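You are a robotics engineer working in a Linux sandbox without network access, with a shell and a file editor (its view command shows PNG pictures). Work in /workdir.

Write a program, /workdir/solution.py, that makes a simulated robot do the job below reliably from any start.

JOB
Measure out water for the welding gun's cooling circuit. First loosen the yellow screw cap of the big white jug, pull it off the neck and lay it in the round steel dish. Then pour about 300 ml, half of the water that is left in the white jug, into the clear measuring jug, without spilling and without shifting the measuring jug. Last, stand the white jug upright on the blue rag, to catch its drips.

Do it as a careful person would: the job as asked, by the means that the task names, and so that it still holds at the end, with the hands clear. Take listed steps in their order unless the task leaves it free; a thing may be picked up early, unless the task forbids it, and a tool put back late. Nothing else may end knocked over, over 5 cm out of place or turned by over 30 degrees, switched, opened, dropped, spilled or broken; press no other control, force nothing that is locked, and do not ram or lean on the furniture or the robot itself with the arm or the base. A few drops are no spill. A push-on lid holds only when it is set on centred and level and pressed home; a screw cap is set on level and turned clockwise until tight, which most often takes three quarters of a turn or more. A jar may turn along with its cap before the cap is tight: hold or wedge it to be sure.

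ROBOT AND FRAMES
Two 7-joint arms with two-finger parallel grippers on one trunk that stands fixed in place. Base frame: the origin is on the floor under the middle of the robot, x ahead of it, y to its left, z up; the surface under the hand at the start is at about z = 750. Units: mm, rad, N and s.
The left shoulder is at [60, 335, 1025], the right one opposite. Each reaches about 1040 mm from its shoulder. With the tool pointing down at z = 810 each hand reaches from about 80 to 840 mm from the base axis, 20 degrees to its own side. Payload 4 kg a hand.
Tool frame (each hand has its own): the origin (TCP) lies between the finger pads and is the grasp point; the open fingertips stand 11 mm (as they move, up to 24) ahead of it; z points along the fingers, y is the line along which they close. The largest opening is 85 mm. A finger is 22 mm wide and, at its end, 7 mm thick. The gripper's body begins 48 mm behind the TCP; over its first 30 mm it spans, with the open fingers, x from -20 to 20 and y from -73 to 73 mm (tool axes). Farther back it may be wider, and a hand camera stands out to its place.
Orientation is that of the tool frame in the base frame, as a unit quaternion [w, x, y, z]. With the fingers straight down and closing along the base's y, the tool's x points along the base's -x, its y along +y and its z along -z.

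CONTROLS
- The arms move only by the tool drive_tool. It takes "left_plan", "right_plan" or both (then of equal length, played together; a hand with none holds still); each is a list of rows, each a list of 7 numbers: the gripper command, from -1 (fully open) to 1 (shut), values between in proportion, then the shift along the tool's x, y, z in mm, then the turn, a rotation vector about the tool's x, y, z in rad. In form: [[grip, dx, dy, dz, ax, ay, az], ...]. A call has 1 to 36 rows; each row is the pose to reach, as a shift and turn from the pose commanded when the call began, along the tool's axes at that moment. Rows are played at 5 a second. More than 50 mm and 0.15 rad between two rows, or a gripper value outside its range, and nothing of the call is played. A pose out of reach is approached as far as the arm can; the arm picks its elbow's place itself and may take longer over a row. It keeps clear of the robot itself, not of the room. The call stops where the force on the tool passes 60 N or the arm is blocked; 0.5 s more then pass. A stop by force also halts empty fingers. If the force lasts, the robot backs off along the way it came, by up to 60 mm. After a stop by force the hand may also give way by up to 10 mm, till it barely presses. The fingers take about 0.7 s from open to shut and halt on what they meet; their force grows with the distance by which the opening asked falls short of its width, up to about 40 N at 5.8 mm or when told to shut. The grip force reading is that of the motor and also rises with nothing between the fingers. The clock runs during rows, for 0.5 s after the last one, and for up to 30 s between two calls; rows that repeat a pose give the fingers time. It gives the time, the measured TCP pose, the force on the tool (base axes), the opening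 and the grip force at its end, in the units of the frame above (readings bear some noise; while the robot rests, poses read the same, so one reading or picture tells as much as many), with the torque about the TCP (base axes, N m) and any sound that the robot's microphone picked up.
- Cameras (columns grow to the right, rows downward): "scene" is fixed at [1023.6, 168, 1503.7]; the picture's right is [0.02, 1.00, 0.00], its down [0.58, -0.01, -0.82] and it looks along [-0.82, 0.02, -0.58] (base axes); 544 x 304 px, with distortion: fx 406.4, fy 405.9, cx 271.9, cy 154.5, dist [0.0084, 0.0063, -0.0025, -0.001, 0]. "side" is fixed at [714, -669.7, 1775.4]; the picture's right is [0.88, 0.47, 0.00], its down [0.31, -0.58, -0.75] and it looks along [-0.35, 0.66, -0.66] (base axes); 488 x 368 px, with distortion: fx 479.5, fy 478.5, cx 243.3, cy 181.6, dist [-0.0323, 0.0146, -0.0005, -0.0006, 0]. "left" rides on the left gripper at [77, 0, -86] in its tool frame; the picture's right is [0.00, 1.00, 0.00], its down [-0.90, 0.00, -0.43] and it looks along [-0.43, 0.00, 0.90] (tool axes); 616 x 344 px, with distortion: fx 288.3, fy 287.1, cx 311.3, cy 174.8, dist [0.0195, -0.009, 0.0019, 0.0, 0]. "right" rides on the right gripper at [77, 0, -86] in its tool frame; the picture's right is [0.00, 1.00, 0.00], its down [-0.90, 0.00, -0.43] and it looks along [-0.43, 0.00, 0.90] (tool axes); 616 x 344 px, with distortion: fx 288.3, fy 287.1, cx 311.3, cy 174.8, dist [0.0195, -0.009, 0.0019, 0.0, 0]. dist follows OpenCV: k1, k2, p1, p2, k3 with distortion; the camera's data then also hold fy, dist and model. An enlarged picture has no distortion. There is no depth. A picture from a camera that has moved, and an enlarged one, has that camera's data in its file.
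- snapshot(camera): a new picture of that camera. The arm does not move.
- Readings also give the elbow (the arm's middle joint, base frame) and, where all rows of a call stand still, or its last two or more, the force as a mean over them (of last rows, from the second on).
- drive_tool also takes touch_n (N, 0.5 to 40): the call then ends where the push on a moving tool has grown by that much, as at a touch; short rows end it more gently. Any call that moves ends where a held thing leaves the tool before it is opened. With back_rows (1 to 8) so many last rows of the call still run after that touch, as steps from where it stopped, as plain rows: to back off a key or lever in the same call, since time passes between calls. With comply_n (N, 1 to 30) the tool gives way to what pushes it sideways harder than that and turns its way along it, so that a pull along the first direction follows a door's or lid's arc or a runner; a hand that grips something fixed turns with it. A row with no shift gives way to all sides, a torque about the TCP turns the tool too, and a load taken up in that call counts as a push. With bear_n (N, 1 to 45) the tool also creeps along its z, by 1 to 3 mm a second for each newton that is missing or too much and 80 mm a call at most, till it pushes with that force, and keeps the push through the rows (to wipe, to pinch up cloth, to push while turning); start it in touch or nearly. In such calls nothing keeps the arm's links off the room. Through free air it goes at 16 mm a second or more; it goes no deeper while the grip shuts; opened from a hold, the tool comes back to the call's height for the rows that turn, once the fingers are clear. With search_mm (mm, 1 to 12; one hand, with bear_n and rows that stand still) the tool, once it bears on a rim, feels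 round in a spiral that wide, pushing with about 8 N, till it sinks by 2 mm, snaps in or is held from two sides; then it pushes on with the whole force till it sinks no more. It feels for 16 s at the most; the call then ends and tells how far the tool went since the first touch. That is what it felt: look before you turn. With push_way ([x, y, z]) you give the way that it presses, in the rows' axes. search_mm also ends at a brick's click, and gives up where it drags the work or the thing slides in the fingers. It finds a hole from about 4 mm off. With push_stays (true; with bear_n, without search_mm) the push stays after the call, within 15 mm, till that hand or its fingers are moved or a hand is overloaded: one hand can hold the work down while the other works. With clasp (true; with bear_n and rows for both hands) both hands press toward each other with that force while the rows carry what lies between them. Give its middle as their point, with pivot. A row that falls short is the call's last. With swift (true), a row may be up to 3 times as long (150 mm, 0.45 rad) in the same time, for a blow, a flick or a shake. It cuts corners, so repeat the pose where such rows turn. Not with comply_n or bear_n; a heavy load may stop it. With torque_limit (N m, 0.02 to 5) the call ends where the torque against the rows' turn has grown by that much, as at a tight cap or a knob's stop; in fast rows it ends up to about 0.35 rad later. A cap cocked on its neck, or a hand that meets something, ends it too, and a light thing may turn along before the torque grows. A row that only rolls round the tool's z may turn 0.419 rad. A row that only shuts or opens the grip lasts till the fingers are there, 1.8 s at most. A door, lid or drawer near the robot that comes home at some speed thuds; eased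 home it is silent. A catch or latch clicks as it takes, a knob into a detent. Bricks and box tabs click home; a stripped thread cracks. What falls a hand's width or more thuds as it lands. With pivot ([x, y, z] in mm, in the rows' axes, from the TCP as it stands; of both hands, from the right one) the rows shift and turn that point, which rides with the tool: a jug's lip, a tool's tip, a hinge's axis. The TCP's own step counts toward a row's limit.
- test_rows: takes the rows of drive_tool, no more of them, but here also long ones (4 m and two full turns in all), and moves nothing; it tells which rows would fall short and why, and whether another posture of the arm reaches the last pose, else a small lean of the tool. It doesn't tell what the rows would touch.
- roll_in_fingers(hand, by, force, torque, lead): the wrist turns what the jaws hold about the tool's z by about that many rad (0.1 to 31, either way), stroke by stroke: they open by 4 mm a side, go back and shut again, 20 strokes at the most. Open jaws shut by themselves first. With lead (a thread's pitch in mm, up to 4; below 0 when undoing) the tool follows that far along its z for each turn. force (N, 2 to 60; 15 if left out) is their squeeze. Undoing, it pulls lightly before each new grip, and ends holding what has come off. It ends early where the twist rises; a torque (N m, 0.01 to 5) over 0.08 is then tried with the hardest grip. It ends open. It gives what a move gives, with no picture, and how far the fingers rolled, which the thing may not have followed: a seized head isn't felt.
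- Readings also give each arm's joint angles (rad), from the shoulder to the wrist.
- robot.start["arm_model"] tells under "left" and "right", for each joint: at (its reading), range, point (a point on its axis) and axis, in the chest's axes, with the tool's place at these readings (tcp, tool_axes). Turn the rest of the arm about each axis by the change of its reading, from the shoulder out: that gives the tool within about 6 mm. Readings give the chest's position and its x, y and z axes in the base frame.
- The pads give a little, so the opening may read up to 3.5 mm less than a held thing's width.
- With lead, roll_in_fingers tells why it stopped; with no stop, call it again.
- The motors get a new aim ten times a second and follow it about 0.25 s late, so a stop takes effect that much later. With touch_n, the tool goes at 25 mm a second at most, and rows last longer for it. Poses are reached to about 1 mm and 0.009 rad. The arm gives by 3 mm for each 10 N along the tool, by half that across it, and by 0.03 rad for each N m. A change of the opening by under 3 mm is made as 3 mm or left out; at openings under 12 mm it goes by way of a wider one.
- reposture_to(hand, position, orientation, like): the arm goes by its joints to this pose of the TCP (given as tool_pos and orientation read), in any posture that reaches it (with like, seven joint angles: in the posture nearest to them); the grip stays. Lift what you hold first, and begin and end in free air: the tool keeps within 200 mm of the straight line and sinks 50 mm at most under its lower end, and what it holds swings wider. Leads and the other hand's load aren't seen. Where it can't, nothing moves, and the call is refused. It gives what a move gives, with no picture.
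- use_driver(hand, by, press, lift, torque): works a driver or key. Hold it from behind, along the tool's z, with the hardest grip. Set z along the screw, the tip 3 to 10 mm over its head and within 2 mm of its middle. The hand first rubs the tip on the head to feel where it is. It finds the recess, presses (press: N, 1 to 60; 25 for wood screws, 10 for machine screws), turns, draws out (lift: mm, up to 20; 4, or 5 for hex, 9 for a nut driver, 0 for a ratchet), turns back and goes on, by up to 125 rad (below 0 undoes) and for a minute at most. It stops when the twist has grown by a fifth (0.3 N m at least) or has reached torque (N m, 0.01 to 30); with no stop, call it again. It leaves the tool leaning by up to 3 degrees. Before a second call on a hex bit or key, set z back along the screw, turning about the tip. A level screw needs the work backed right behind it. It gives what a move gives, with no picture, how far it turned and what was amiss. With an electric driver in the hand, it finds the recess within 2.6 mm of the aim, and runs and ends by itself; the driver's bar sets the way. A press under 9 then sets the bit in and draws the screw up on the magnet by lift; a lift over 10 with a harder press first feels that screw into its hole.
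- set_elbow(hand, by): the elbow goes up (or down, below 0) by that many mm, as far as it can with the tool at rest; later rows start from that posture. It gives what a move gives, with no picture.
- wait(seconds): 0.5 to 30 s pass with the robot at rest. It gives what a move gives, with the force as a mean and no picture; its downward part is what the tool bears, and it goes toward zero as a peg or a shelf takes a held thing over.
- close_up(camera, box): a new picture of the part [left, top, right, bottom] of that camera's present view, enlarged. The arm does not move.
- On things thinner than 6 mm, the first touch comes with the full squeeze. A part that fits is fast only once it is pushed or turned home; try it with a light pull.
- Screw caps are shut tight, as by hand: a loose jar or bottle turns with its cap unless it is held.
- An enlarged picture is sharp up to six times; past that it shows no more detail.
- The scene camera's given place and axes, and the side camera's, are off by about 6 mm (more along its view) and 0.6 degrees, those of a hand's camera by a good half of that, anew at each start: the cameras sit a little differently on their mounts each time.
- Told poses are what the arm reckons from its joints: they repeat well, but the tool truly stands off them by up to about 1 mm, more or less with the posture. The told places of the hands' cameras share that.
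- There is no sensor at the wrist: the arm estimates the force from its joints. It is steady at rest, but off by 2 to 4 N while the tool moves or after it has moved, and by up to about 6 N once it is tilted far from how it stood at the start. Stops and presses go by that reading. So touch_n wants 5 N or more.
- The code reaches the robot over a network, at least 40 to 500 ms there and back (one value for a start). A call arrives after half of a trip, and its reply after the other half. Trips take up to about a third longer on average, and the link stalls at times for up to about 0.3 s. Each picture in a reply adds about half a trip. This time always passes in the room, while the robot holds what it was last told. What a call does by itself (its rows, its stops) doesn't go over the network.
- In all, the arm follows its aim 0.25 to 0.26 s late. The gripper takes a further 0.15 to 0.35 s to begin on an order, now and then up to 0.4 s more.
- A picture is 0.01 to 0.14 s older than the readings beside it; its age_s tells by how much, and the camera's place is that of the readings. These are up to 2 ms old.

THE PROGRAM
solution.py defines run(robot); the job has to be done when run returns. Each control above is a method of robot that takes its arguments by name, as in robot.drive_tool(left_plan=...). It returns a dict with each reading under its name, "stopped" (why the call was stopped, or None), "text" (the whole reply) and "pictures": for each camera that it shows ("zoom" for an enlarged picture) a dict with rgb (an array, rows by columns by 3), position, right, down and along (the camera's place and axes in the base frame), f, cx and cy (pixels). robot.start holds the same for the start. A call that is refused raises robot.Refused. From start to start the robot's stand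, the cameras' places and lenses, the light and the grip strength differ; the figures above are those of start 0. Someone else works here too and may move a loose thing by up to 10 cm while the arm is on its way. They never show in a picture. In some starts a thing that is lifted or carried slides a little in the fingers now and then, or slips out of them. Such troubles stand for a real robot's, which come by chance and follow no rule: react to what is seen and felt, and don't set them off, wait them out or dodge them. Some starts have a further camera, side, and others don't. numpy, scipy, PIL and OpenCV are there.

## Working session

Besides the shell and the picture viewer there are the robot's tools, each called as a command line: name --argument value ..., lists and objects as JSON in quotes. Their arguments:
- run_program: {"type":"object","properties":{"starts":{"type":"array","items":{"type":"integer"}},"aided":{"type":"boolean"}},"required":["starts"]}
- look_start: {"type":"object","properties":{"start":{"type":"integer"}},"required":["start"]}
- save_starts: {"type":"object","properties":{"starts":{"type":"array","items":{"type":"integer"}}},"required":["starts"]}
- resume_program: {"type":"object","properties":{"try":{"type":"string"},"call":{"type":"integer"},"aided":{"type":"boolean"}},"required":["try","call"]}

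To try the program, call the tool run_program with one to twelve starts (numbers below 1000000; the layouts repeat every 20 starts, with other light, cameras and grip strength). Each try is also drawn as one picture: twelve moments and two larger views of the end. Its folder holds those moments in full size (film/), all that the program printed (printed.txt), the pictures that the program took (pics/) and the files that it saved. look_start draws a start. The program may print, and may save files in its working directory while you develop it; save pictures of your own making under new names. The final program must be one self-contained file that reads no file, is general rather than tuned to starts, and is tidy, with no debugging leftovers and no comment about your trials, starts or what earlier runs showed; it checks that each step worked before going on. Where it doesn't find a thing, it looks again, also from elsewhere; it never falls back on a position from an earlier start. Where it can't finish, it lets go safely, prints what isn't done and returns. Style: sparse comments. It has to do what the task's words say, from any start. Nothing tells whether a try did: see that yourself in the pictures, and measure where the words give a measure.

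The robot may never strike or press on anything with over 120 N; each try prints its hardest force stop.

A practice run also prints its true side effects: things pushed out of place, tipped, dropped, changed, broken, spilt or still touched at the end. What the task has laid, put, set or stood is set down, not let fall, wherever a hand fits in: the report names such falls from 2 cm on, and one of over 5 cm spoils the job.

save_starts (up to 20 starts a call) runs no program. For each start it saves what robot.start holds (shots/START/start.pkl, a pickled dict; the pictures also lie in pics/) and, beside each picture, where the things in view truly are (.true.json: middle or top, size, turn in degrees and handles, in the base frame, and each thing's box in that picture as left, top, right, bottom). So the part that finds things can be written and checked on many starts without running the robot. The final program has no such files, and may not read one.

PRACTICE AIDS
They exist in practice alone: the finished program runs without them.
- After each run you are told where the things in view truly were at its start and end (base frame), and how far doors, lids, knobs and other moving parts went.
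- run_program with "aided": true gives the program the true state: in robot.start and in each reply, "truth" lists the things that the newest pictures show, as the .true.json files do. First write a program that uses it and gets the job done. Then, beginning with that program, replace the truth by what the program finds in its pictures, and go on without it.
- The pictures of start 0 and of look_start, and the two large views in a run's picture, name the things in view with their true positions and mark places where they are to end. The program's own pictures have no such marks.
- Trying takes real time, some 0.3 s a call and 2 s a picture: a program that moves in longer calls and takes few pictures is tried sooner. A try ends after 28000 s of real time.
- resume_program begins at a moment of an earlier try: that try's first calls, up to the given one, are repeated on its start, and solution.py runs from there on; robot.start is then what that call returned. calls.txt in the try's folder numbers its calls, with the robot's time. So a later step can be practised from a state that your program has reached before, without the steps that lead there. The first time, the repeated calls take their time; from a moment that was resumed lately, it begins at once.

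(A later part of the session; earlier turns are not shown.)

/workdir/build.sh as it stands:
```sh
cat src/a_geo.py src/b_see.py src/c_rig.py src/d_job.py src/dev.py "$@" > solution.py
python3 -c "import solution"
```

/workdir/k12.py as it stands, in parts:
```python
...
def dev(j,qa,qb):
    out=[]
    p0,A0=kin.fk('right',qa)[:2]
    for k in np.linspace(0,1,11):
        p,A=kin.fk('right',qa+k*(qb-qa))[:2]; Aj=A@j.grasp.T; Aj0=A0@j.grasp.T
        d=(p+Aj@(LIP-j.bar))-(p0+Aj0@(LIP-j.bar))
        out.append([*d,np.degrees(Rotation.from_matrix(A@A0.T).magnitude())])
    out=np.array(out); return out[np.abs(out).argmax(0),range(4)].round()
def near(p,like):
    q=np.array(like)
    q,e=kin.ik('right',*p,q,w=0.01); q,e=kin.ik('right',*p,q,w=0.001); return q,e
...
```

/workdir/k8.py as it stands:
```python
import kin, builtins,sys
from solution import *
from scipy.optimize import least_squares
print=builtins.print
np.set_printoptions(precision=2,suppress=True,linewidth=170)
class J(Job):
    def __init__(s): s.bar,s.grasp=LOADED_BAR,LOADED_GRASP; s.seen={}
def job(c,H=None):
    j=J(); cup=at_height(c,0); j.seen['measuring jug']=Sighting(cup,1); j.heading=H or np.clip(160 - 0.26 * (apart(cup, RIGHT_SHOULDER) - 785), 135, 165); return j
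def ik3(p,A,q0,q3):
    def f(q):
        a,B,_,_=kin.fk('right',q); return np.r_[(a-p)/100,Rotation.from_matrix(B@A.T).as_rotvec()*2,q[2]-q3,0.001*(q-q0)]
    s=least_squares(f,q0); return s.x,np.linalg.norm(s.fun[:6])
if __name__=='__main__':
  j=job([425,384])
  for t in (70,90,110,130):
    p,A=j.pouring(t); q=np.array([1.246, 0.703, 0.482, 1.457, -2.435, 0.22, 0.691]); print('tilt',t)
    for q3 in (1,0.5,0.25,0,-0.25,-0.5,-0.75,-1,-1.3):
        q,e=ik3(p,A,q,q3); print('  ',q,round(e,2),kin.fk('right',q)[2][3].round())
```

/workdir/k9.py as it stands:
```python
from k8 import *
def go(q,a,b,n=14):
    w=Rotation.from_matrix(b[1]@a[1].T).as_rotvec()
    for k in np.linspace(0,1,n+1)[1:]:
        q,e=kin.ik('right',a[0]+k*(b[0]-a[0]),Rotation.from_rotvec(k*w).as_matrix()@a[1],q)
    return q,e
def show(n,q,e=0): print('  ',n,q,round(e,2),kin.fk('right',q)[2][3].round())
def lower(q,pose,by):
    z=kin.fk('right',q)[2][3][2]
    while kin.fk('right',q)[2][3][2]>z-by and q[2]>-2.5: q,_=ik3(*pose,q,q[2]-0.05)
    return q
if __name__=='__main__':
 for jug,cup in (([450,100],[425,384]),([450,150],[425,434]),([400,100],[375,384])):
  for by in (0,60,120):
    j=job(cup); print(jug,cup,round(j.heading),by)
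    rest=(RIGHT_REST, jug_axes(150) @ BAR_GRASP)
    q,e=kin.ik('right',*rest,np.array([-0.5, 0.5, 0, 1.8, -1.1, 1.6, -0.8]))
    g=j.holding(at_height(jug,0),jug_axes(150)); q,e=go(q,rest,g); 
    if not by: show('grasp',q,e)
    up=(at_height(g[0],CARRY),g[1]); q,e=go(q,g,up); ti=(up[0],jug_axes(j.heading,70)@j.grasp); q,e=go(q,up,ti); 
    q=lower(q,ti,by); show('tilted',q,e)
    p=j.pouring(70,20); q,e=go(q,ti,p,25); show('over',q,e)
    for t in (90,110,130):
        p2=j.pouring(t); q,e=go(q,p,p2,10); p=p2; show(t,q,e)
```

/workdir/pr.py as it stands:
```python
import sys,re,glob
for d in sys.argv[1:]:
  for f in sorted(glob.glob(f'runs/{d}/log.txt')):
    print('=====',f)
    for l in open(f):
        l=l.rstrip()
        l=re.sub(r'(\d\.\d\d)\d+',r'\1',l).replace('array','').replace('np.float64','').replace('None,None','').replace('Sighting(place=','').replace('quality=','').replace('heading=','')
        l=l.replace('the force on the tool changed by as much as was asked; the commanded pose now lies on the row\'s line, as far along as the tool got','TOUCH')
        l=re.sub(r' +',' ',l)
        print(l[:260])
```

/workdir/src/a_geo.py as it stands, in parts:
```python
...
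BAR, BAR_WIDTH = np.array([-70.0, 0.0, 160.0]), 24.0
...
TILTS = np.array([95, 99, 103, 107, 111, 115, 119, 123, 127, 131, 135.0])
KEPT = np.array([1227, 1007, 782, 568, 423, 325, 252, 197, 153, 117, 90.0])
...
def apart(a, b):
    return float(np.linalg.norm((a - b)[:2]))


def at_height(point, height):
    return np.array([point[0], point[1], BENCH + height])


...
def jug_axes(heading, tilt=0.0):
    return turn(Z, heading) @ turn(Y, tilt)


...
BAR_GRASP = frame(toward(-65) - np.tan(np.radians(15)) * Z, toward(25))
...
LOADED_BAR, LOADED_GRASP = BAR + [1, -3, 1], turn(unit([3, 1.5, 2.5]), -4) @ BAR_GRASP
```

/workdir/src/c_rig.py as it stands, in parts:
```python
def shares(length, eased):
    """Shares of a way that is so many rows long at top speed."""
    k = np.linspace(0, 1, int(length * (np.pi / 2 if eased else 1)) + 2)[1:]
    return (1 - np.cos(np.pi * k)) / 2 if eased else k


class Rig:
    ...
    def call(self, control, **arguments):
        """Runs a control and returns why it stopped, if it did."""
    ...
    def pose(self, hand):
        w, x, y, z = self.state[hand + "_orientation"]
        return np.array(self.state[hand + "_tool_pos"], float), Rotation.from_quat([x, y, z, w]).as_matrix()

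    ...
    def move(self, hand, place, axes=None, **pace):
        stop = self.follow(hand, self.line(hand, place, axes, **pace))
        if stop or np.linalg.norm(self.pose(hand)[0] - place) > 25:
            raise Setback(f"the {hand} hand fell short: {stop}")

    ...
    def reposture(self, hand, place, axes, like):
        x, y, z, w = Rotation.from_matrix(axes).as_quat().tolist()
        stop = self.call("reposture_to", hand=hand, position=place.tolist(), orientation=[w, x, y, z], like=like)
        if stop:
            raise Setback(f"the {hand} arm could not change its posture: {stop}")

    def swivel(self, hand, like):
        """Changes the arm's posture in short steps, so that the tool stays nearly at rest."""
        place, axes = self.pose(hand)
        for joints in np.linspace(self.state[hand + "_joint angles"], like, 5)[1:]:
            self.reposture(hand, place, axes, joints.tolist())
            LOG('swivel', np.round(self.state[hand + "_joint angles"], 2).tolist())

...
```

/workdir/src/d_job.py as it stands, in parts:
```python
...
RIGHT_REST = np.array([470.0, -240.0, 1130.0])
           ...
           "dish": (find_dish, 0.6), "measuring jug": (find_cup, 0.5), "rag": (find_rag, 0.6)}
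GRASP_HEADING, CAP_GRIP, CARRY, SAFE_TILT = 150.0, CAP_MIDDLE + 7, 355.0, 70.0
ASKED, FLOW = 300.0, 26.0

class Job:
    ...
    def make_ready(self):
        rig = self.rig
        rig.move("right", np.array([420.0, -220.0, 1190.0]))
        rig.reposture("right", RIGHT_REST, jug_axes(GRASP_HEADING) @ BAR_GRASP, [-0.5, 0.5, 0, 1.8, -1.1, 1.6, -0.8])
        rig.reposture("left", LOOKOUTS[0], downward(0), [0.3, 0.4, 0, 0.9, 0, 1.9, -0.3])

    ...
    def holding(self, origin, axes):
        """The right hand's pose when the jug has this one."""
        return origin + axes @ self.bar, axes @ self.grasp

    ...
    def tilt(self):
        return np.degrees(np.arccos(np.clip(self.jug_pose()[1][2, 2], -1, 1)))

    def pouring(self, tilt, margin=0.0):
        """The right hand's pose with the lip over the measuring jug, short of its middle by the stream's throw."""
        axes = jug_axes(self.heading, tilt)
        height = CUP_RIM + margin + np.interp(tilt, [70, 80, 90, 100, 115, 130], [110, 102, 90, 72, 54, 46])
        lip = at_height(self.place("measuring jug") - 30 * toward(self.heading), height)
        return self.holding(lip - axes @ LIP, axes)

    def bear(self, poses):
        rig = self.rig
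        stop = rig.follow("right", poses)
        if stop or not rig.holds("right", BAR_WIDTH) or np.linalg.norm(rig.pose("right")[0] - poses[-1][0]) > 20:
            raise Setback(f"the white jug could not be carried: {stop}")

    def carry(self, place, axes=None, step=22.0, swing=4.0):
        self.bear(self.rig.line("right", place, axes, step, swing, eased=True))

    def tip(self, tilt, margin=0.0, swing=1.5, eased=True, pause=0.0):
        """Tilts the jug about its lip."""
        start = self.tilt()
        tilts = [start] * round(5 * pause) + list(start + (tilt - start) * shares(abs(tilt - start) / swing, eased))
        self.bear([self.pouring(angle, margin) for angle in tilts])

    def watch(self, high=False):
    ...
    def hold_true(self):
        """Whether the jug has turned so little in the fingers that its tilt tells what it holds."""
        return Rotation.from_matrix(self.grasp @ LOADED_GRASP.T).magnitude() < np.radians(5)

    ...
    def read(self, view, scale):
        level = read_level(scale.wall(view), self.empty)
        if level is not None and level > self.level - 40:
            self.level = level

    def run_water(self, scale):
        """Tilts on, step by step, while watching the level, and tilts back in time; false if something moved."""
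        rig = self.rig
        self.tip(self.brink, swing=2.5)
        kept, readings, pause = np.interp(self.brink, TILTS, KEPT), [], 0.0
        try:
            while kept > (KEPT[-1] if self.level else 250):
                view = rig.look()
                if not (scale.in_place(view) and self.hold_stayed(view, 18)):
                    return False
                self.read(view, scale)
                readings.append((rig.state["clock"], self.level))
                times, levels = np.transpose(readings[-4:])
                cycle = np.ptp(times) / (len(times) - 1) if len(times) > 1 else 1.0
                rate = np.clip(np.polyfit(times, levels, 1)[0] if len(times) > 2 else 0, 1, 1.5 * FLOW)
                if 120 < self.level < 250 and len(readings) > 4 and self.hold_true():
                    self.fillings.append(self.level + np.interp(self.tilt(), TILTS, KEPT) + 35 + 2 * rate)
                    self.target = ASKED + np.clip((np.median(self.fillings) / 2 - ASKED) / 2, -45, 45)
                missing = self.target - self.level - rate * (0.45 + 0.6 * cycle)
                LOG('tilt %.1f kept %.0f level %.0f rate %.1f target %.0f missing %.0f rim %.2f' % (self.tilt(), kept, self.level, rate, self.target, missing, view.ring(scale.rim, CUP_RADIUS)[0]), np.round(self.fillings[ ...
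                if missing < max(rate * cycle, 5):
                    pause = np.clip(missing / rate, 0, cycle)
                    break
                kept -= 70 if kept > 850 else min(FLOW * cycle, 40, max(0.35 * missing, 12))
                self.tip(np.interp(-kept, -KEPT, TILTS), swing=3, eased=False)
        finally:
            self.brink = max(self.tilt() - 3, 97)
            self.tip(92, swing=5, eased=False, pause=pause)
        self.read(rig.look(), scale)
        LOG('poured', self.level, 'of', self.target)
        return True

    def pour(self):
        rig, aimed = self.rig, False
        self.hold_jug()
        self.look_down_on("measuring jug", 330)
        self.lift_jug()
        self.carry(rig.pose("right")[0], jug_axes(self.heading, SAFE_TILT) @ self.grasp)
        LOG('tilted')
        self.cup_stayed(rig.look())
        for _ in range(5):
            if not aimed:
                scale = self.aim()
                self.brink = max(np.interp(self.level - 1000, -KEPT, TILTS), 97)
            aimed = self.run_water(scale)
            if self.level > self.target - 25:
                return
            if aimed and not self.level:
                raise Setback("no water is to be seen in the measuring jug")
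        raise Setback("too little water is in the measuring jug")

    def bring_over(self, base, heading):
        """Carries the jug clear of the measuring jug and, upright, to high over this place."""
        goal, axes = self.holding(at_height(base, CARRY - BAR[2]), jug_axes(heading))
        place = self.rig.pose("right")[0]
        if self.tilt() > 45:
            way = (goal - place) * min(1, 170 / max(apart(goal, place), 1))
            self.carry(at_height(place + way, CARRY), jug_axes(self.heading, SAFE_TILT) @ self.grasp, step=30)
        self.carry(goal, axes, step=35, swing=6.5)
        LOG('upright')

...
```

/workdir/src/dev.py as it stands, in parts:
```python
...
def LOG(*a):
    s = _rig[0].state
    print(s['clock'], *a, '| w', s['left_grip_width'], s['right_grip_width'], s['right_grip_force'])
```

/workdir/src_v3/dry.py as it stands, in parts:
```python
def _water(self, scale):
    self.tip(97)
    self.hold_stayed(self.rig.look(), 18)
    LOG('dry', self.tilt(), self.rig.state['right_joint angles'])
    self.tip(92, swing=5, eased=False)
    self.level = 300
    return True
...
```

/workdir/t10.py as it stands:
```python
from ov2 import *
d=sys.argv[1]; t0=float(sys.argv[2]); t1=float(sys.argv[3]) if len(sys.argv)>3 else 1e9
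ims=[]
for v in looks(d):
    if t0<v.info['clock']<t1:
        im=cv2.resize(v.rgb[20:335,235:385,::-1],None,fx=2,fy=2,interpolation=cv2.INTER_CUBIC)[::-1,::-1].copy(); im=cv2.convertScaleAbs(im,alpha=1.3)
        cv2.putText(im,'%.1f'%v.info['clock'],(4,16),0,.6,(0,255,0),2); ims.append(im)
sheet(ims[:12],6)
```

```bash
cd /workdir; cat > k14.py <<'E'
from k9 import *
exec(open('k12.py').read().split('POUR=')[0])
def swivel(j,p,q,like,n):
    q0=q; ds=[]
    for k in np.linspace(0,1,n+1)[1:]:
        q2,e=near(p,q0+k*(np.array(like)-q0)); ds.append(dev(j,q,q2)[2]); q=q2
    print('       ',q,ds)
    return q
ST=at_height([525,170],385), jug_axes(155,70)@LOADED_GRASP
POUR=[0.1,0.55,-1.0,1.7,-1.5,-0.2,0.15]; BACK=[0.6,0.4,-0.1,1.7,-1.65,0.3,0.05]
for jug,cup in (([450,100],[425,384]),([450,150],[425,434]),([400,100],[375,384]),([400,100],[300,320]),([450,150],[495,500]),([400,100],[330,480]),([450,100],[520,330])):
    j=job(cup); print(jug,cup,round(j.heading))
    rest=(RIGHT_REST, jug_axes(150) @ BAR_GRASP)
    q,e=kin.ik('right',*rest,np.array([-0.5, 0.5, 0, 1.8, -1.1, 1.6, -0.8]))
    g=j.holding(at_height(jug,0),jug_axes(150)); q,e=go(q,rest,g); 
    up=(at_height(g[0],385),g[1]); q,e=go(q,g,up); ti=(up[0],ST[1]); q,e=go(q,up,ti); q,e=go(q,ti,ST); show('station',q,e)
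    q=swivel(j,ST,q,POUR,3)
    p=j.pouring(70,20); q,e=go(q,ST,p,20); show('over',q,e)
    for t in (90,110,125,92):
        p2=j.pouring(t); q,e=go(q,p,p2,10); p=p2
        if t==125: show(t,q,e)
    q,e=go(q,p,ST,20); show('station',q,e)
    q=swivel(j,ST,q,BACK,3)
    g=j.holding(at_height([jug[0]-37,jug[1]-242],385-160),jug_axes(170))
    q,e=go(q,ST,g,25); p2=(at_height(g[0],160),g[1]); q,e=go(q,g,p2); show('down',q,e)
E
sh build.sh; python3 k14.py
```

```text
[450, 100] [425, 384] 154
   station [ 0.41  0.37 -0.33  1.73 -1.65  0.25  0.04] 0.0 [ 199. -275. 1418.]
        [-0.02  0.55 -1.03  1.72 -1.5  -0.09  0.11] [np.float64(-1.0), np.float64(-2.0), np.float64(-4.0)]
   over [ 0.38  0.88 -0.94  1.34 -1.37 -0.31  0.11] 0.0 [ 361. -217. 1296.]
   125 [ 0.81  0.88 -0.71  1.51 -0.76 -0.96  0.12] 0.0 [ 286. -102. 1297.]
   station [ 0.04  0.5  -0.91  1.72 -1.35 -0.01 -0.09] 0.0 [ 259. -330. 1396.]
        [ 0.58  0.35 -0.11  1.74 -1.67  0.33  0.02] [np.float64(-5.0), np.float64(-2.0), np.float64(-2.0)]
   down [-0.17  1.    0.1   1.66 -1.12  1.66 -0.4 ] 0.0 [ 409. -397. 1251.]
[450, 150] [425, 434] 143
   station [ 0.44  0.36 -0.29  1.73 -1.65  0.27  0.04] 0.0 [ 196. -272. 1419.]
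        [-0.02  0.55 -1.03  1.72 -1.5  -0.09  0.11] [np.float64(-2.0), np.float64(-2.0), np.float64(-4.0)]
   over [ 0.54  0.91 -0.96  1.3  -1.2  -0.63 -0.16] 0.0 [ 345. -168. 1289.]
   125 [ 1.04  0.99 -0.62  1.19 -1.01 -1.11  0.29] 0.0 [ 242.  -32. 1260.]
   station [ 0.03  0.51 -0.92  1.72 -1.39 -0.02 -0.04] 0.0 [ 260. -331. 1395.]
        [ 0.58  0.35 -0.11  1.74 -1.67  0.33  0.02] [np.float64(-5.0), np.float64(-2.0), np.float64(-2.0)]
   down [-0.1   0.99  0.07  1.69 -1.19  1.58 -0.41] 0.0 [ 410. -369. 1255.]
[400, 100] [375, 384] 160
   station [ 0.38  0.37 -0.38  1.73 -1.64  0.24  0.05] 0.0 [ 203. -279. 1417.]
        [-0.02  0.55 -1.03  1.72 -1.5  -0.09  0.11] [np.float64(-1.0), np.float64(-1.0), np.float64(-3.0)]
   over [ 0.39  0.87 -0.96  1.39 -1.37 -0.26  0.13] 0.0 [ 357. -217. 1301.]
   125 [ 0.79  0.86 -0.78  1.6  -0.69 -0.98  0.1 ] 0.0 [ 287. -109. 1301.]
   station [ 0.04  0.5  -0.92  1.72 -1.37 -0.02 -0.07] 0.0 [ 259. -331. 1396.]
        [ 0.58  0.35 -0.11  1.74 -1.67  0.33  0.02] [np.float64(-5.0), np.float64(-2.0), np.float64(-2.0)]
   down [-0.18  0.96  0.12  1.84 -1.09  1.62 -0.27] 0.0 [ 397. -397. 1267.]
[400, 100] [300, 320] 165
   station [ 0.38  0.37 -0.38  1.73 -1.64  0.24  0.05] 0.0 [ 203. -279. 1417.]
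        [-0.02  0.55 -1.03  1.72 -1.5  -0.09  0.11] [np.float64(-1.0), np.float64(-1.0), np.float64(-3.0)]
   over [ 0.2   0.84 -1.19  1.68 -1.07 -0.34 -0.11] 0.0 [ 364. -277. 1311.]
   125 [ 0.7   0.8  -0.95  1.91 -0.63 -1.14  0.03] 0.0 [ 293. -145. 1323.]
   station [-0.06  0.6  -1.12  1.72 -1.49 -0.15  0.14] 0.0 [ 291. -353. 1376.]
        [ 0.58  0.35 -0.11  1.74 -1.67  0.33  0.02] [np.float64(-6.0), np.float64(-4.0), np.float64(-3.0)]
   down [-0.18  0.96  0.12  1.84 -1.09  1.62 -0.27] 0.0 [ 397. -397. 1267.]
[450, 150] [495, 500] 135
   station [ 0.44  0.36 -0.29  1.73 -1.65  0.27  0.04] 0.0 [ 196. -272. 1419.]
        [-0.02  0.55 -1.03  1.72 -1.5  -0.09  0.11] [np.float64(-2.0), np.float64(-2.0), np.float64(-4.0)]
   over [ 0.73  1.05 -0.88  0.89 -1.38 -0.71  0.06] 0.0 [ 335.  -95. 1240.]
   125 [ 1.18  1.26 -0.57  0.47 -1.19 -1.04  0.69] 0.0 [ 217.   38. 1155.]
   station [-0.02  0.55 -1.03  1.72 -1.49 -0.09  0.1 ] 0.0 [ 276. -343. 1386.]
        [ 0.58  0.35 -0.11  1.74 -1.67  0.33  0.02] [np.float64(-5.0), np.float64(-3.0), np.float64(-2.0)]
   down [-0.1   0.99  0.07  1.69 -1.19  1.58 -0.41] 0.0 [ 410. -369. 1255.]
[400, 100] [330, 480] 141
   station [ 0.38  0.37 -0.38  1.73 -1.64  0.24  0.05] 0.0 [ 203. -279. 1417.]
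        [-0.02  0.55 -1.03  1.72 -1.5  -0.09  0.11] [np.float64(-1.0), np.float64(-1.0), np.float64(-3.0)]
   over [ 0.74  0.9  -0.97  1.32 -1.17 -0.86 -0.29] 0.0 [ 307. -115. 1289.]
   125 [ 1.25  1.07 -0.64  0.99 -1.09 -1.27  0.39] 0.0 [ 182.   17. 1230.]
   station [-0.04  0.57 -1.08  1.72 -1.49 -0.12  0.12] 0.0 [ 283. -348. 1381.]
        [ 0.58  0.35 -0.11  1.74 -1.67  0.33  0.02] [np.float64(-5.0), np.float64(-4.0), np.float64(-3.0)]
   down [-0.18  0.96  0.12  1.84 -1.09  1.62 -0.27] 0.0 [ 397. -397. 1267.]
[450, 100] [520, 330] 154
   station [ 0.41  0.37 -0.33  1.73 -1.65  0.25  0.04] 0.0 [ 199. -275. 1418.]
        [-0.02  0.55 -1.03  1.72 -1.5  -0.09  0.11] [np.float64(-1.0), np.float64(-2.0), np.float64(-4.0)]
   over [ 0.2   1.01 -1.11  1.2  -1.76 -0.32  0.73] 0.0 [ 409. -268. 1252.]
   125 [ 0.53  0.93 -0.87  1.52 -0.61 -0.88  0.18] 0.0 [ 352. -166. 1279.]
   station [-0.08  0.63 -1.19  1.72 -1.48 -0.21  0.16] 0.0 [ 303. -360. 1367.]
        [ 0.58  0.35 -0.11  1.74 -1.67  0.33  0.02] [np.float64(-8.0), np.float64(-4.0), np.float64(-3.0)]
   down [-0.17  1.    0.1   1.66 -1.12  1.66 -0.4 ] 0.0 [ 409. -397. 1251.]
```

```bash
cd /workdir; python3 - <<'E'
p='src/d_job.py'; s=open(p).read()
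def rep(a,b):
    global s
    assert s.count(a)==1,(s.count(a),a)
    s=s.replace(a,b)
rep('''CAP_MIDDLE + 7, 355.0, 70.0
''','''CAP_MIDDLE + 7, 385.0, 70.0
# Here the right wrist is straight enough to bend over the other way, which keeps the elbow off the trunk.
HALFWAY = at_height([525, 170], CARRY), jug_axes(155, SAFE_TILT) @ LOADED_GRASP
POURING_POSTURE, CARRYING_POSTURE = [0, 0.58, -1.1, 1.72, -1.5, -0.15, 0.15], [0.6, 0.35, -0.1, 1.73, -1.65, 0.33, 0]
''')
rep('''    def tip(self, tilt, margin=0.0, swing=1.5, eased=True, pause=0.0):
        """Tilts the jug about its lip."""
        start = self.tilt()
        tilts = [start] * round(5 * pause) + list(start + (tilt - start) * shares(abs(tilt - start) / swing, eased))
        self.bear([self.pouring(angle, margin) for angle in tilts])
''','''    def pass_halfway(self, posture):
        self.carry(*HALFWAY, step=25)
        self.rig.swivel("right", posture)

    def tip(self, tilt, margin=0.0, swing=1.5, eased=True):
        """Tilts the jug about its lip."""
        start = self.tilt()
        self.bear([self.pouring(start + k * (tilt - start), margin) for k in shares(abs(tilt - start) / swing, eased)])
''')
rep('''        kept, readings, pause = np.interp(self.brink, TILTS, KEPT), [], 0.0
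''','''        kept, readings, before = np.interp(self.brink, TILTS, KEPT), [], self.level
''')
rep('''                rate = np.clip(np.polyfit(times, levels, 1)[0] if len(times) > 2 else 0, 1, 1.5 * FLOW)
                if 120 < self.level < 250 and len(readings) > 4 and self.hold_true():
                    self.fillings.append(self.level + np.interp(self.tilt(), TILTS, KEPT) + 35 + 2 * rate)
                    self.target = ASKED + np.clip((np.median(self.fillings) / 2 - ASKED) / 2, -45, 45)
                missing = self.target - self.level - rate * (0.45 + 0.6 * cycle)
''','''                rate = np.clip(np.polyfit(times, levels, 1)[0] if len(times) > 2 else 0, 0, 1.5 * FLOW)
                poured = self.level + rate * (0.45 + 0.6 * cycle)
                # The aim lies midway between the amount asked for and half of what the tilt shows there was.
                if self.level > before + 100 and self.hold_true():
                    self.fillings.append(poured + np.interp(self.tilt(), TILTS, KEPT) + HELD_BACK)
                    self.target = ASKED + np.clip((np.median(self.fillings) / 2 - ASKED) / 2, -45, 45)
                missing = self.target - poured
''')
rep('''                if missing < max(rate * cycle, 5):
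                    pause = np.clip(missing / rate, 0, cycle)
                    break
                kept -= 70 if kept > 850 else min(FLOW * cycle, 40, max(0.35 * missing, 12))
''','''                if missing < 8:
                    break
                kept -= 70 if kept > 850 else min(FLOW * cycle, 40, max(0.5 * missing, 14))
''')
rep('''self.tip(92, swing=5, eased=False, pause=pause)''','''self.tip(92, swing=5, eased=False)''')
rep('''ASKED, FLOW = 300.0, 26.0''','''ASKED, FLOW, HELD_BACK = 300.0, 26.0, 50.0''')
rep('''        self.carry(rig.pose("right")[0], jug_axes(self.heading, SAFE_TILT) @ self.grasp)
        LOG('tilted')
''','''        self.pass_halfway(POURING_POSTURE)
''')
rep('''        goal, axes = self.holding(at_height(base, CARRY - BAR[2]), jug_axes(heading))
        place = self.rig.pose("right")[0]
        if self.tilt() > 45:
            way = (goal - place) * min(1, 170 / max(apart(goal, place), 1))
            self.carry(at_height(place + way, CARRY), jug_axes(self.heading, SAFE_TILT) @ self.grasp, step=30)
        self.carry(goal, axes, step=35, swing=6.5)
''','''        if self.tilt() > 45:
            self.pass_halfway(CARRYING_POSTURE)
        self.carry(*self.holding(at_height(base, CARRY - BAR[2]), jug_axes(heading)), step=35, swing=6.5)
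''')
open(p,'w').write(s)
p='src/c_rig.py'; s=open(p).read()
rep('like, 5)[1:]','like, 4)[1:]')
open(p,'w').write(s)
E
sh build.sh
```

```text
(no output)
```

run_program --starts '[7]' --aided true

```text
start 7: the program ran to its end; ended at 306 s after 229 calls; force stops 0; side effects: water jug tipped; water jug is still touched; picture: runs/022_start7/film.png
truly, at the start (base frame, mm): deionised water jug middle [450.0, 100.0, 884.0], turned -90.0 degrees; measuring jug middle [445.0, 380.0, 822.0], turned 0.0 degrees; shop rag middle [413.0, -142.0, 753.0], its own corners [[316.0, -48.0, 753.0], [317.0, -233.0, 753.0], [503.0, -233.0, 755.0], [503.0, -48.0, 753.0]], 100% lying open; lid middle [450.0, 100.0, 1010.0], turned -90.0 degrees; marker pen middle [568.0, -140.0, 759.0], turned -95.0 degrees; reinforcing bracket middle [610.0, 42.0, 775.0], turned -83.0 degrees; worn electrode cap middle [630.0, -35.0, 761.0], turned -90.0 degrees
truly, at the end (base frame, mm): deionised water jug middle [521.0, 172.0, 1062.0], turned -21.0 degrees; measuring jug middle [445.0, 380.0, 822.0], turned 0.0 degrees; shop rag middle [413.0, -142.0, 753.0], its own corners [[316.0, -48.0, 753.0], [317.0, -233.0, 753.0], [503.0, -233.0, 755.0], [503.0, -48.0, 753.0]], 100% lying open; lid middle [423.0, 578.0, 775.0], turned -77.0 degrees; parts dish middle [420.0, 580.0, 771.0], turned -90.0 degrees; blue air valve middle [465.0, 805.0, 832.0], turned to 0.0 degrees (shut 0.0, open 90.0); wire brush middle [575.0, 470.0, 770.0], turned -86.0 degrees; green cooling water valve middle [560.0, 805.0, 832.0], turned to 0.0 degrees (shut 0.0, open 90.0); reinforcing bracket middle [610.0, 186.0, 775.0], turned -96.0 degrees; reinforcing bracket middle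 [606.0, 114.0, 775.0], turned -88.0 degrees; reinforcing bracket middle [606.0, 258.0, 775.0], turned -86.0 degrees; blue bracket tray middle [610.0, 150.0, 759.0], turned -90.0 degrees; reinforcing bracket middle [610.0, 42.0, 775.0], turned -83.0 degrees; worn electrode cap middle [630.0, -35.0, 761.0], turned -90.0 degrees
truly, parts that move: clamp switch turns from 0 (shut) to 60 (open) degrees: 0 at the start, 0 to 0 on the way, 0 at the end; blue reset button slides from 0 (shut) to 4 (open) mm: -0 at the start, -0 to -0 on the way, -0 at the end; yellow toggle lever turns from 0 (shut) to 60 (open) degrees: -0.1 at the start, -0.1 to -0.1 on the way, -0.1 at the end; green cooling water valve turns from 0 (shut) to 90 (open) degrees: 0 at the start, 0 to 0 on the way, 0 at the end; blue air valve turns from 0 (shut) to 90 (open) degrees: 0 at the start, 0 to 0 on the way, 0 at the end
Setback: the right arm could not change its posture: refused: it found no way there; nothing moved
Setback: the right arm could not change its posture: refused: it found no way there; nothing moved
Setback: the right arm could not change its posture: refused: it found no way there; nothing moved
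Setback: the right arm could not change its posture: refused: it found no way there; nothing moved
Setback: the right arm could not change its posture: refused: it found no way there; nothing moved
Setback: the right arm could not change its posture: refused: it found no way there; nothing moved
Setback: the right arm could not change its posture: refused: it found no way there; nothing moved
Setback: the right arm could not change its posture: refused: it found no way there; nothing moved
Setback: the right arm could not change its posture: refused: it found no way there; nothing moved
Setback: the right arm could not change its posture: refused: it found no way there; nothing moved
Not done: standing the white jug on the rag
```

```bash
cd /workdir; python3 pr.py 022_start7 | sed 's/| w.*//' | awk '/lifted/{f=1} f' | grep -vE '^[0-9.]+ (mouth|strips)' | grep -vE 'level 0 ' | cut -c1-140 | awk '!/^ T/ || NR<14 || ++n%3==0'
```

```text
131.3 lifted 
 T 135.0 deion[452, 96, 1109]-32.0,1 (mouth [ 450. 95. 1230.] in hand [ -3. 5. 254.] err [-4. 4. 2.] [-4. -1. -4.] rot [-1. 1. -2.])
135.0 lifted 
 T 142.0 deion[526, 170, 1062]-35.0,69 (mouth [ 422. 213. 1106.] in hand [ -3. 3. 255.] err [-4. 2. 2.] [-3. -1. -4.] rot [ 0. 0. -2.])
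144.2 swivel [0.23, 0.41, -0.59, 1.72, -1.57, 0.15, 0.04] 
145.6 swivel [0.13, 0.46, -0.76, 1.72, -1.54, 0.07, 0.04] 
147.2 swivel [-0.04, 0.57, -1.07, 1.71, -1.56, -0.12, 0.18] 
147.2 spot measuring jug ([430.3, 380.7, 750. ]), 0.56, 0.0) 
 T 152.4 deion[567, 320, 1003]-32.0,68 (mouth [ 462. 359. 1048.] in hand [ -4. 7. 254.] err [-5. 6. 1.] [-5. -2. -3.] rot [-2. -0. -0.])
152.4 over cup [0.38, 0.88, -0.92, 1.33, -1.41, -0.29, 0.15] 
 T 157.2 deion[569, 319, 1023]-50.0,84 (mouth [ 457. 363. 1036.] in hand [ -4. 5. 254.] err [-5. 4. 1.] [-4. -2. -3.] rot [-1. -1. -0.])
159.4 spot measuring jug ([428.7, 380.7, 750. ]), 0.63, 0.0) 
162.0 gauge [ 0.7 6. -0.3] 0.80 bar [-71.4 -3. 162.2] 
162.0 gauge [-0.3 0.3 0.3] 0.86 bar [-71.1 -3. 162. ] 
165.7 cup from the side [430.3 380.7 750. ] 0.59 
165.7 floor [430.8 379.5 750. ] rim [[430.3 380.7 894. ]] 0.44 
 T 169.2 deion[561, 324, 1011]-178.0,100 (mouth [450. 369. 990.] in hand [ -4. 8. 254.] err [-5. 1. 1.] [-3. -1. -5.] rot [-3. -1. -0.])
 T 172.9 deion[558, 325, 1013]175.0,103 (mouth [450. 373. 986.] in hand [ -4. 5. 255.] err [-6. -2. 2.] [-1. -1. -5.] rot [-1. -1. -0.])
 T 179.2 deion[555, 326, 1015]171.0,106 (mouth [448. 372. 982.] in hand [ -4. 6. 254.] err [-5. -1. 2.] [-2. -1. -5.] rot [-1. -0. -0.])
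 T 184.4 deion[551, 328, 1017]168.0,109 (mouth [447. 375. 978.] in hand [ -4. 5. 255.] err [-6. -2. 2.] [-1. -1. -5.] rot [-0. -1. -0.])
184.4 tilt 110.0 kept 462 level 17 rate 3.8 target 300 missing 279 rim 0.38 [] 
185.7 tilt 110.9 kept 428 level 62 rate 15.5 target 300 missing 219 rim 0.36 [] 
187.7 tilt 112.3 kept 394 level 94 rate 21.9 target 300 missing 176 rim 0.38 [] 
 T 189.7 deion[548, 331, 1019]168.0,113 (mouth [444. 372. 972.] in hand [ -3. 9. 255.] err [-5. 2. 2.] [-3. -1. -5.] rot [-3. -1. -0.])
189.7 tilt 113.5 kept 355 level 144 rate 22.9 target 298 missing 119 rim 0.35 [591.] 
191.1 tilt 115.9 kept 315 level 178 rate 21.8 target 295 missing 83 rim 0.35 [570.] 
 T 194.7 deion[566, 321, 1010]-128.0,91 (mouth [ 455. 369. 1008.] in hand [ -5. 7. 254.] err [-6. -1. 2.] [-2. -1. -5.] rot [-1. -1. -0.])
196.8 spot measuring jug ([427.7, 380.3, 750. ]), 0.50, 0.0) 
199.4 gauge [-1.3 0. 1. ] 0.77 bar [-69.8 -3. 161. ] 
199.4 gauge [0. 0. 0.] 0.77 bar [-69.8 -3. 161. ] 
201.7 cup from the side [430. 381.3 750. ] 0.43 
201.7 floor [430.5 376.3 750. ] rim [[430. 381.3 894. ]] 0.41 
204.3 tilt 101.9 kept 822 level 213 rate 0.0 target 295 missing 82 rim 0.42 [570.] 
 T 205.5 deion[559, 325, 1011]177.0,102 (mouth [450. 372. 986.] in hand [ -4. 6. 255.] err [-4. -1. 1.] [-2. -1. -5.] rot [-1. -1. -0.])
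205.5 tilt 102.9 kept 796 level 214 rate 0.0 target 295 missing 81 rim 0.42 [570.] 
206.8 tilt 103.3 kept 765 level 214 rate 0.4 target 295 missing 81 rim 0.42 [570.] 
208.8 tilt 103.9 kept 732 level 214 rate 0.2 target 295 missing 81 rim 0.42 [570.] 
210.2 tilt 104.6 kept 693 level 213 rate 0.0 target 295 missing 82 rim 0.41 [570.] 
 T 211.5 deion[557, 326, 1013]173.0,105 (mouth [449. 371. 982.] in hand [ -3. 7. 254.] err [-3. -0. 1.] [-2. -1. -5.] rot [-2. -0. -0.])
211.5 tilt 105.4 kept 653 level 213 rate 0.0 target 295 missing 82 rim 0.42 [570.] 
212.7 tilt 106.5 kept 613 level 214 rate 0.0 target 295 missing 81 rim 0.42 [570.] 
 T 214.0 deion[556, 326, 1014]172.0,106 (mouth [448. 370. 981.] in hand [ -4. 7. 255.] err [-4. -0. 1.] [-2. -1. -5.] rot [-2. -1. -0.])
214.0 tilt 106.5 kept 579 level 213 rate 0.1 target 295 missing 82 rim 0.41 [570.] 
215.2 tilt 107.8 kept 546 level 213 rate 0.0 target 295 missing 82 rim 0.42 [570.] 
216.5 tilt 108.0 kept 514 level 214 rate 0.0 target 295 missing 81 rim 0.42 [570.] 
217.7 tilt 109.5 kept 481 level 214 rate 0.3 target 295 missing 81 rim 0.41 [570.] 
219.0 tilt 110.4 kept 449 level 214 rate 0.2 target 295 missing 81 rim 0.42 [570.] 
 T 220.2 deion[550, 328, 1017]169.0,110 (mouth [445. 372. 976.] in hand [ -5. 7. 255.] err [-5. -0. 1.] [-2. -2. -5.] rot [-2. -1. -0.])
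220.2 tilt 111.2 kept 416 level 213 rate 0.0 target 295 missing 82 rim 0.41 [570.] 
221.5 tilt 112.7 kept 384 level 214 rate 0.0 target 295 missing 81 rim 0.42 [570.] 
222.8 tilt 113.9 kept 351 level 223 rate 2.3 target 295 missing 69 rim 0.38 [570.] 
 T 224.2 deion[545, 331, 1018]161.0,112 (mouth [439. 369. 973.] in hand [ -8. 13. 257.] err [-8. 6. 3.] [-5. -3. -3.] rot [-4. -3. 2.])
224.2 tilt 115.2 kept 318 level 226 rate 3.6 target 295 missing 65 rim 0.41 [570.] 
 T 227.9 deion[563, 322, 1007]-102.0,90 (mouth [ 448. 359. 1007.] in hand [ -7. 17. 257.] err [-6. 10. 3.] [-7. -3. -2.] rot [-6. -3. 2.])
230.0 spot measuring jug ([428.7, 381.3, 750. ]), 0.48, 0.0) 
 T 233.4 deion[562, 322, 1006]-37.0,89 (mouth [ 446. 355. 1008.] in hand [ -9. 22. 257.] err [-8. 15. 3.] [-9. -4. -1.] rot [-8. -4. 4.])
233.4 gauge [-4. 15.7 6. ] 0.73 bar [-70.5 -2.6 156.5] 
233.4 gauge [-0.7 0.3 -2.3] 0.74 bar [-69.9 -2.6 158.9] 
236.6 cup from the side [431. 381.7 750. ] 0.42 
236.6 floor [431.8 376.3 750. ] rim [[431. 381.7 894. ]] 0.40 
239.5 tilt 103.2 kept 774 level 221 rate 0.0 target 295 missing 74 rim 0.41 [570.] 
240.7 tilt 103.5 kept 748 level 221 rate 0.0 target 295 missing 74 rim 0.42 [570.] 
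 T 242.2 deion[560, 327, 1012]179.0,104 (mouth [451. 372. 984.] in hand [ -9. 21. 257.] err [-3. -1. -0.] [-3. -1. -6.] rot [-8. -4. 4.])
242.2 tilt 104.5 kept 717 level 222 rate 0.4 target 295 missing 73 rim 0.41 [570.] 
243.5 tilt 104.8 kept 682 level 221 rate 0.1 target 295 missing 74 rim 0.41 [570.] 
244.7 tilt 105.3 kept 647 level 221 rate 0.0 target 295 missing 74 rim 0.41 [570.] 
245.9 tilt 106.4 kept 613 level 221 rate 0.0 target 295 missing 74 rim 0.41 [570.] 
247.2 tilt 106.8 kept 581 level 221 rate 0.0 target 295 missing 74 rim 0.42 [570.] 
 T 248.6 deion[557, 328, 1014]174.0,107 (mouth [449. 370. 979.] in hand [ -9. 23. 257.] err [-3. 0. 0.] [-4. -1. -6.] rot [-9. -4. 4.])
248.6 tilt 107.6 kept 548 level 221 rate 0.0 target 295 missing 74 rim 0.42 [570.] 
249.8 tilt 108.5 kept 515 level 221 rate 0.0 target 295 missing 74 rim 0.41 [570.] 
251.0 tilt 109.4 kept 481 level 221 rate 0.0 target 295 missing 74 rim 0.41 [570.] 
252.3 tilt 110.1 kept 448 level 221 rate 0.0 target 295 missing 74 rim 0.42 [570.] 
 T 253.5 deion[553, 331, 1018]172.0,110 (mouth [447. 373. 976.] in hand [-10. 22. 258.] err [-5. 0. 0.] [-4. -2. -6.] rot [-9. -4. 4.])
253.5 tilt 111.5 kept 416 level 222 rate 0.2 target 295 missing 73 rim 0.42 [570.] 
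254.8 tilt 112.8 kept 384 level 221 rate 0.1 target 295 missing 74 rim 0.41 [570.] 
256.0 tilt 113.5 kept 351 level 221 rate 0.0 target 295 missing 74 rim 0.40 [570.] 
 T 257.3 deion[549, 333, 1019]169.0,114 (mouth [445. 371. 969.] in hand [-11. 24. 257.] err [-4. 2. -0.] [-4. -1. -6.] rot [-10. -4. 4.])
257.3 tilt 115.5 kept 319 level 233 rate 2.7 target 295 missing 59 rim 0.39 [570.] 
258.5 tilt 117.0 kept 290 level 241 rate 5.7 target 295 missing 48 rim 0.36 [570.] 
259.8 tilt 118.4 kept 266 level 259 rate 9.7 target 295 missing 24 rim 0.37 [570.] 
 T 261.2 deion[545, 336, 1023]168.0,118 (mouth [445. 373. 966.] in hand [-10. 23. 257.] err [-4. 1. -0.] [-4. -1. -6.] rot [-9. -4. 3.])
261.2 tilt 119.0 kept 252 level 272 rate 10.4 target 295 missing 10 rim 0.39 [570.] 
262.4 tilt 120.0 kept 238 level 288 rate 11.7 target 295 missing -7 rim 0.37 [570.] 
264.9 poured 297.91 of 295.05 
 T 268.2 deion[521, 171, 1062]-21.0,65 (mouth [ 414. 196. 1112.] in hand [ -9. 21. 257.] err [-4. -1. -1.] [-3. -1. -6.] rot [-8. -4. 4.])
269.2 swivel [0.04, 0.5, -0.9, 1.72, -1.18, -0.01, -0.26] 
 stop reposture_to 270.6 refused: it found no way there; nothing moved
Setback: the right arm could not change its posture: refused: it found no way there; nothing moved
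270.6 SETBACK stand_jug 
274.1 swivel [0.05, 0.5, -0.9, 1.72, -1.18, -0.01, -0.26] 
 stop reposture_to 275.5 refused: it found no way there; nothing moved
Setback: the right arm could not change its posture: refused: it found no way there; nothing moved
275.5 SETBACK regroup 
277.4 swivel [0.04, 0.5, -0.9, 1.72, -1.18, -0.01, -0.26] 
 stop reposture_to 278.9 refused: it found no way there; nothing moved
Setback: the right arm could not change its posture: refused: it found no way there; nothing moved
278.9 SETBACK stand_jug 
281.6 swivel [0.04, 0.5, -0.91, 1.72, -1.18, -0.01, -0.26] 
 stop reposture_to 283.1 refused: it found no way there; nothing moved
Setback: the right arm could not change its posture: refused: it found no way there; nothing moved
283.1 SETBACK regroup 
284.9 swivel [0.05, 0.5, -0.89, 1.72, -1.18, -0.0, -0.26] 
 stop reposture_to 286.4 refused: it found no way there; nothing moved
Setback: the right arm could not change its posture: refused: it found no way there; nothing moved
286.4 SETBACK stand_jug 
289.1 swivel [0.05, 0.5, -0.9, 1.72, -1.18, -0.01, -0.26] 
 stop reposture_to 290.5 refused: it found no way there; nothing moved
Setback: the right arm could not change its posture: refused: it found no way there; nothing moved
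290.5 SETBACK regroup 
292.4 swivel [0.05, 0.5, -0.9, 1.72, -1.18, -0.01, -0.26] 
 stop reposture_to 293.8 refused: it found no way there; nothing moved
Setback: the right arm could not change its posture: refused: it found no way there; nothing moved
293.8 SETBACK stand_jug 
296.6 swivel [0.05, 0.5, -0.9, 1.72, -1.18, -0.01, -0.26] 
 stop reposture_to 298.0 refused: it found no way there; nothing moved
Setback: the right arm could not change its posture: refused: it found no way there; nothing moved
298.0 SETBACK regroup 
299.9 swivel [0.05, 0.5, -0.9, 1.72, -1.18, -0.01, -0.26] 
 stop reposture_to 301.3 refused: it found no way there; nothing moved
Setback: the right arm could not change its posture: refused: it found no way there; nothing moved
301.3 SETBACK stand_jug 
 T 302.2 deion[521, 171, 1062]-21.0,66 (mouth [ 413. 195. 1112.] in hand [ -9. 22. 257.] err [-3. -0. -0.] [-3. -1. -6.] rot [-8. -4. 4.])
304.1 swivel [0.05, 0.5, -0.9, 1.72, -1.18, -0.01, -0.26] 
 stop reposture_to 305.5 refused: it found no way there; nothing moved
Setback: the right arm could not change its posture: refused: it found no way there; nothing moved
305.5 SETBACK regroup 
Not done: standing the white jug on the rag
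```

```bash
cd /workdir; python3 pr.py 022_start7 | sed 's/| w.*//' | awk '$1>183 && $1<194 || $1>221 && $1<229 || $1>256 && $1<266' | grep -vE 'tilt' | cut -c1-140; python3 t10.py 022_start7 185 194; cp v/a.png v/b.png; awk '$2>262 && $2<272' runs/022_start7/calls.txt | tr '\n' ';'
cat > src/x1.py <<'E'
def run(robot):
    import builtins
    j = Job(robot); rig = j.rig
    j.make_ready()
    rig.move('left', np.array([400., 600, 1200]))
    def show(n):
        s = rig.state; builtins.print(n, s['clock'], np.round(s['right_joint angles'], 2).tolist(), np.round(s['right_elbow']).tolist(), s['stopped'])
    rig.move('right', *HALFWAY); show('half')
    A = [0.04, 0.5, -0.9, 1.72, -1.18, -0.01, -0.26]
    for like in (A, [0.41,0.40,-0.37,1.73,-1.5,0.22,-0.09], A, CARRYING_POSTURE, POURING_POSTURE, CARRYING_POSTURE, A):
        try: rig.reposture('right', *HALFWAY, like); show(like)
        except Setback as e: builtins.print(like, e)
    for by in (30, -50, 60, -20):
        rig.call('set_elbow', hand='right', by=by); show(by)
E
sh build.sh src/x1.py
```

```text
183.2 mouth [0. 1.7 0. ] 0.88 
183.2 strips [-0.2 5.8 5.8 7.2] [15. 9. 14. 22.] 
184.4 mouth [-0.3 6.3 0. ] 0.82 
184.4 strips [6.5 6.8 6. 6. ] [36. 36. 16. 20.] 
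185.7 mouth [0. 6. 0.] 0.80 
185.7 strips [10. 11.2 13.2 13.2] [33. 38. 42. 44.] 
187.7 mouth [0.3 5.3 0. ] 0.74 
187.7 strips [16.2 16.5 17.2 16.8] [52. 37. 37. 49.] 
189.7 mouth [0. 5.7 0. ] 0.75 
189.7 strips [20.5 24.2 24.2 22.2] [31. 35. 38. 47.] 
191.1 mouth [1. 6. 0.] 0.71 
191.1 strips [24.5 26.8 29. 30.8] [30. 32. 34. 44.] 
192.3 mouth [13.7 24.7 0. ] 0.73 
221.5 mouth [1. 4.3 0. ] 0.91 
221.5 strips [31.5 32.2 33. 33. ] [51. 47. 40. 52.] 
222.8 mouth [0.7 1. 0. ] 0.86 
222.8 strips [32.8 33.5 34.2 34.8] [52. 48. 42. 52.] 
224.2 mouth [ 1.3 17. 0. ] 0.96 
224.2 strips [33. 34. 34.5 35.5] [49. 45. 42. 51.] 
225.5 mouth [ 1.3 18.3 0. ] 0.92 
257.3 mouth [1.7 5. 0. ] 0.77 
257.3 strips [34.8 35. 35.5 36.2] [50. 43. 42. 58.] 
258.5 mouth [1.7 5.3 0. ] 0.69 
258.5 strips [35.2 36.2 36.2 37. ] [32. 43. 42. 54.] 
259.8 mouth [2.7 4.7 0. ] 0.64 
259.8 strips [37.8 38.5 38.8 39. ] [40. 44. 43. 57.] 
261.2 mouth [2. 4. 0.] 0.62 
261.2 strips [39.5 40. 40.2 40.5] [49. 47. 46. 59.] 
262.4 mouth [1. 3.3 0. ] 0.69 
262.4 strips [41.8 42. 42. 42.5] [37. 45. 43. 59.] 
264.9 strips [42.8 43.2 43.2 43.8] [56. 43. 42. 55.] 
264.9 poured 297.91 of 295.05 
181 262.4 s drive_tool;182 262.7 s snapshot;183 264.9 s drive_tool;184 265.1 s snapshot;185 268.2 s drive_tool;186 269.2 s reposture_to;187 270.6 s wait;
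```

run_program --starts '[7]' --aided true

```text
start 7: the program ran to its end; ended at 57 s after 16 calls; force stops 0; side effects: none; picture: runs/023_start7/film.png
truly, at the start (base frame, mm): deionised water jug middle [450.0, 100.0, 884.0], turned -90.0 degrees; measuring jug middle [445.0, 380.0, 822.0], turned 0.0 degrees; shop rag middle [413.0, -142.0, 753.0], its own corners [[316.0, -48.0, 753.0], [317.0, -233.0, 753.0], [503.0, -233.0, 755.0], [503.0, -48.0, 753.0]], 100% lying open; lid middle [450.0, 100.0, 1010.0], turned -90.0 degrees; marker pen middle [568.0, -140.0, 759.0], turned -95.0 degrees; reinforcing bracket middle [610.0, 42.0, 775.0], turned -83.0 degrees; worn electrode cap middle [630.0, -35.0, 761.0], turned -90.0 degrees
truly, at the end (base frame, mm): deionised water jug middle [450.0, 100.0, 884.0], turned -90.0 degrees; measuring jug middle [445.0, 380.0, 822.0], turned 0.0 degrees; shop rag middle [413.0, -142.0, 753.0], its own corners [[316.0, -48.0, 753.0], [317.0, -233.0, 753.0], [503.0, -233.0, 755.0], [503.0, -48.0, 753.0]], 100% lying open; lid middle [450.0, 100.0, 1010.0], turned -90.0 degrees; reinforcing bracket middle [610.0, 186.0, 775.0], turned -96.0 degrees; reinforcing bracket middle [606.0, 114.0, 775.0], turned -88.0 degrees; reinforcing bracket middle [606.0, 258.0, 775.0], turned -86.0 degrees; blue bracket tray middle [610.0, 150.0, 759.0], turned -90.0 degrees; reinforcing bracket middle [610.0, 42.0, 775.0], turned -83.0 degrees; blue air valve middle [465.0, 805.0, 832.0], turned to 0.0 degrees (shut 0.0, open 90.0); parts dish middle [420.0, 580.0, 771.0], turned -90.0 degrees; worn electrode cap middle [630.0, -35.0, 761.0], turned -90.0 degrees
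truly, parts that move: clamp switch turns from 0 (shut) to 60 (open) degrees: 0 at the start, 0 to 0 on the way, 0 at the end; blue reset button slides from 0 (shut) to 4 (open) mm: -0 at the start, -0 to -0 on the way, -0 at the end; blue air valve turns from 0 (shut) to 90 (open) degrees: 0 at the start, 0 to 0 on the way, 0 at the end
half 30.3 [0.38, 0.38, -0.37, 1.73, -1.64, 0.24, 0.05] [203.0, -278.0, 1417.0] None
[0.04, 0.5, -0.9, 1.72, -1.18, -0.01, -0.26] 32.6 [0.03, 0.51, -0.92, 1.72, -1.19, -0.02, -0.24] [260.0, -332.0, 1395.0] None
[0.41, 0.4, -0.37, 1.73, -1.5, 0.22, -0.09] 35.2 [0.5, 0.36, -0.22, 1.73, -1.63, 0.29, -0.0] [190.0, -265.0, 1420.0] None
[0.04, 0.5, -0.9, 1.72, -1.18, -0.01, -0.26] 37.9 [0.03, 0.51, -0.93, 1.72, -1.18, -0.02, -0.25] [261.0, -333.0, 1395.0] None
[0.6, 0.35, -0.1, 1.73, -1.65, 0.33, 0] 40.8 [0.58, 0.35, -0.1, 1.73, -1.65, 0.33, -0.01] [183.0, -256.0, 1420.0] None
[0, 0.58, -1.1, 1.72, -1.5, -0.15, 0.15] 44.0 [-0.03, 0.56, -1.04, 1.71, -1.57, -0.1, 0.19] [278.0, -344.0, 1385.0] None
[0.6, 0.35, -0.1, 1.73, -1.65, 0.33, 0] 47.3 [0.58, 0.35, -0.1, 1.73, -1.64, 0.34, -0.02] [183.0, -256.0, 1421.0] None
[0.04, 0.5, -0.9, 1.72, -1.18, -0.01, -0.26] 50.2 [0.05, 0.5, -0.9, 1.72, -1.26, -0.01, -0.18] [257.0, -329.0, 1397.0] None
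30 51.2 [0.04, 0.5, -0.9, 1.72, -1.26, -0.01, -0.18] [257.0, -329.0, 1397.0] None
-50 53.6 [-0.12, 0.71, -1.31, 1.71, -1.45, -0.31, 0.2] [326.0, -372.0, 1349.0] None
60 55.4 [0.03, 0.51, -0.93, 1.72, -1.52, -0.03, 0.09] [261.0, -332.0, 1394.0] None
-20 56.8 [-0.06, 0.59, -1.11, 1.72, -1.49, -0.15, 0.14] [289.0, -352.0, 1377.0] None
```

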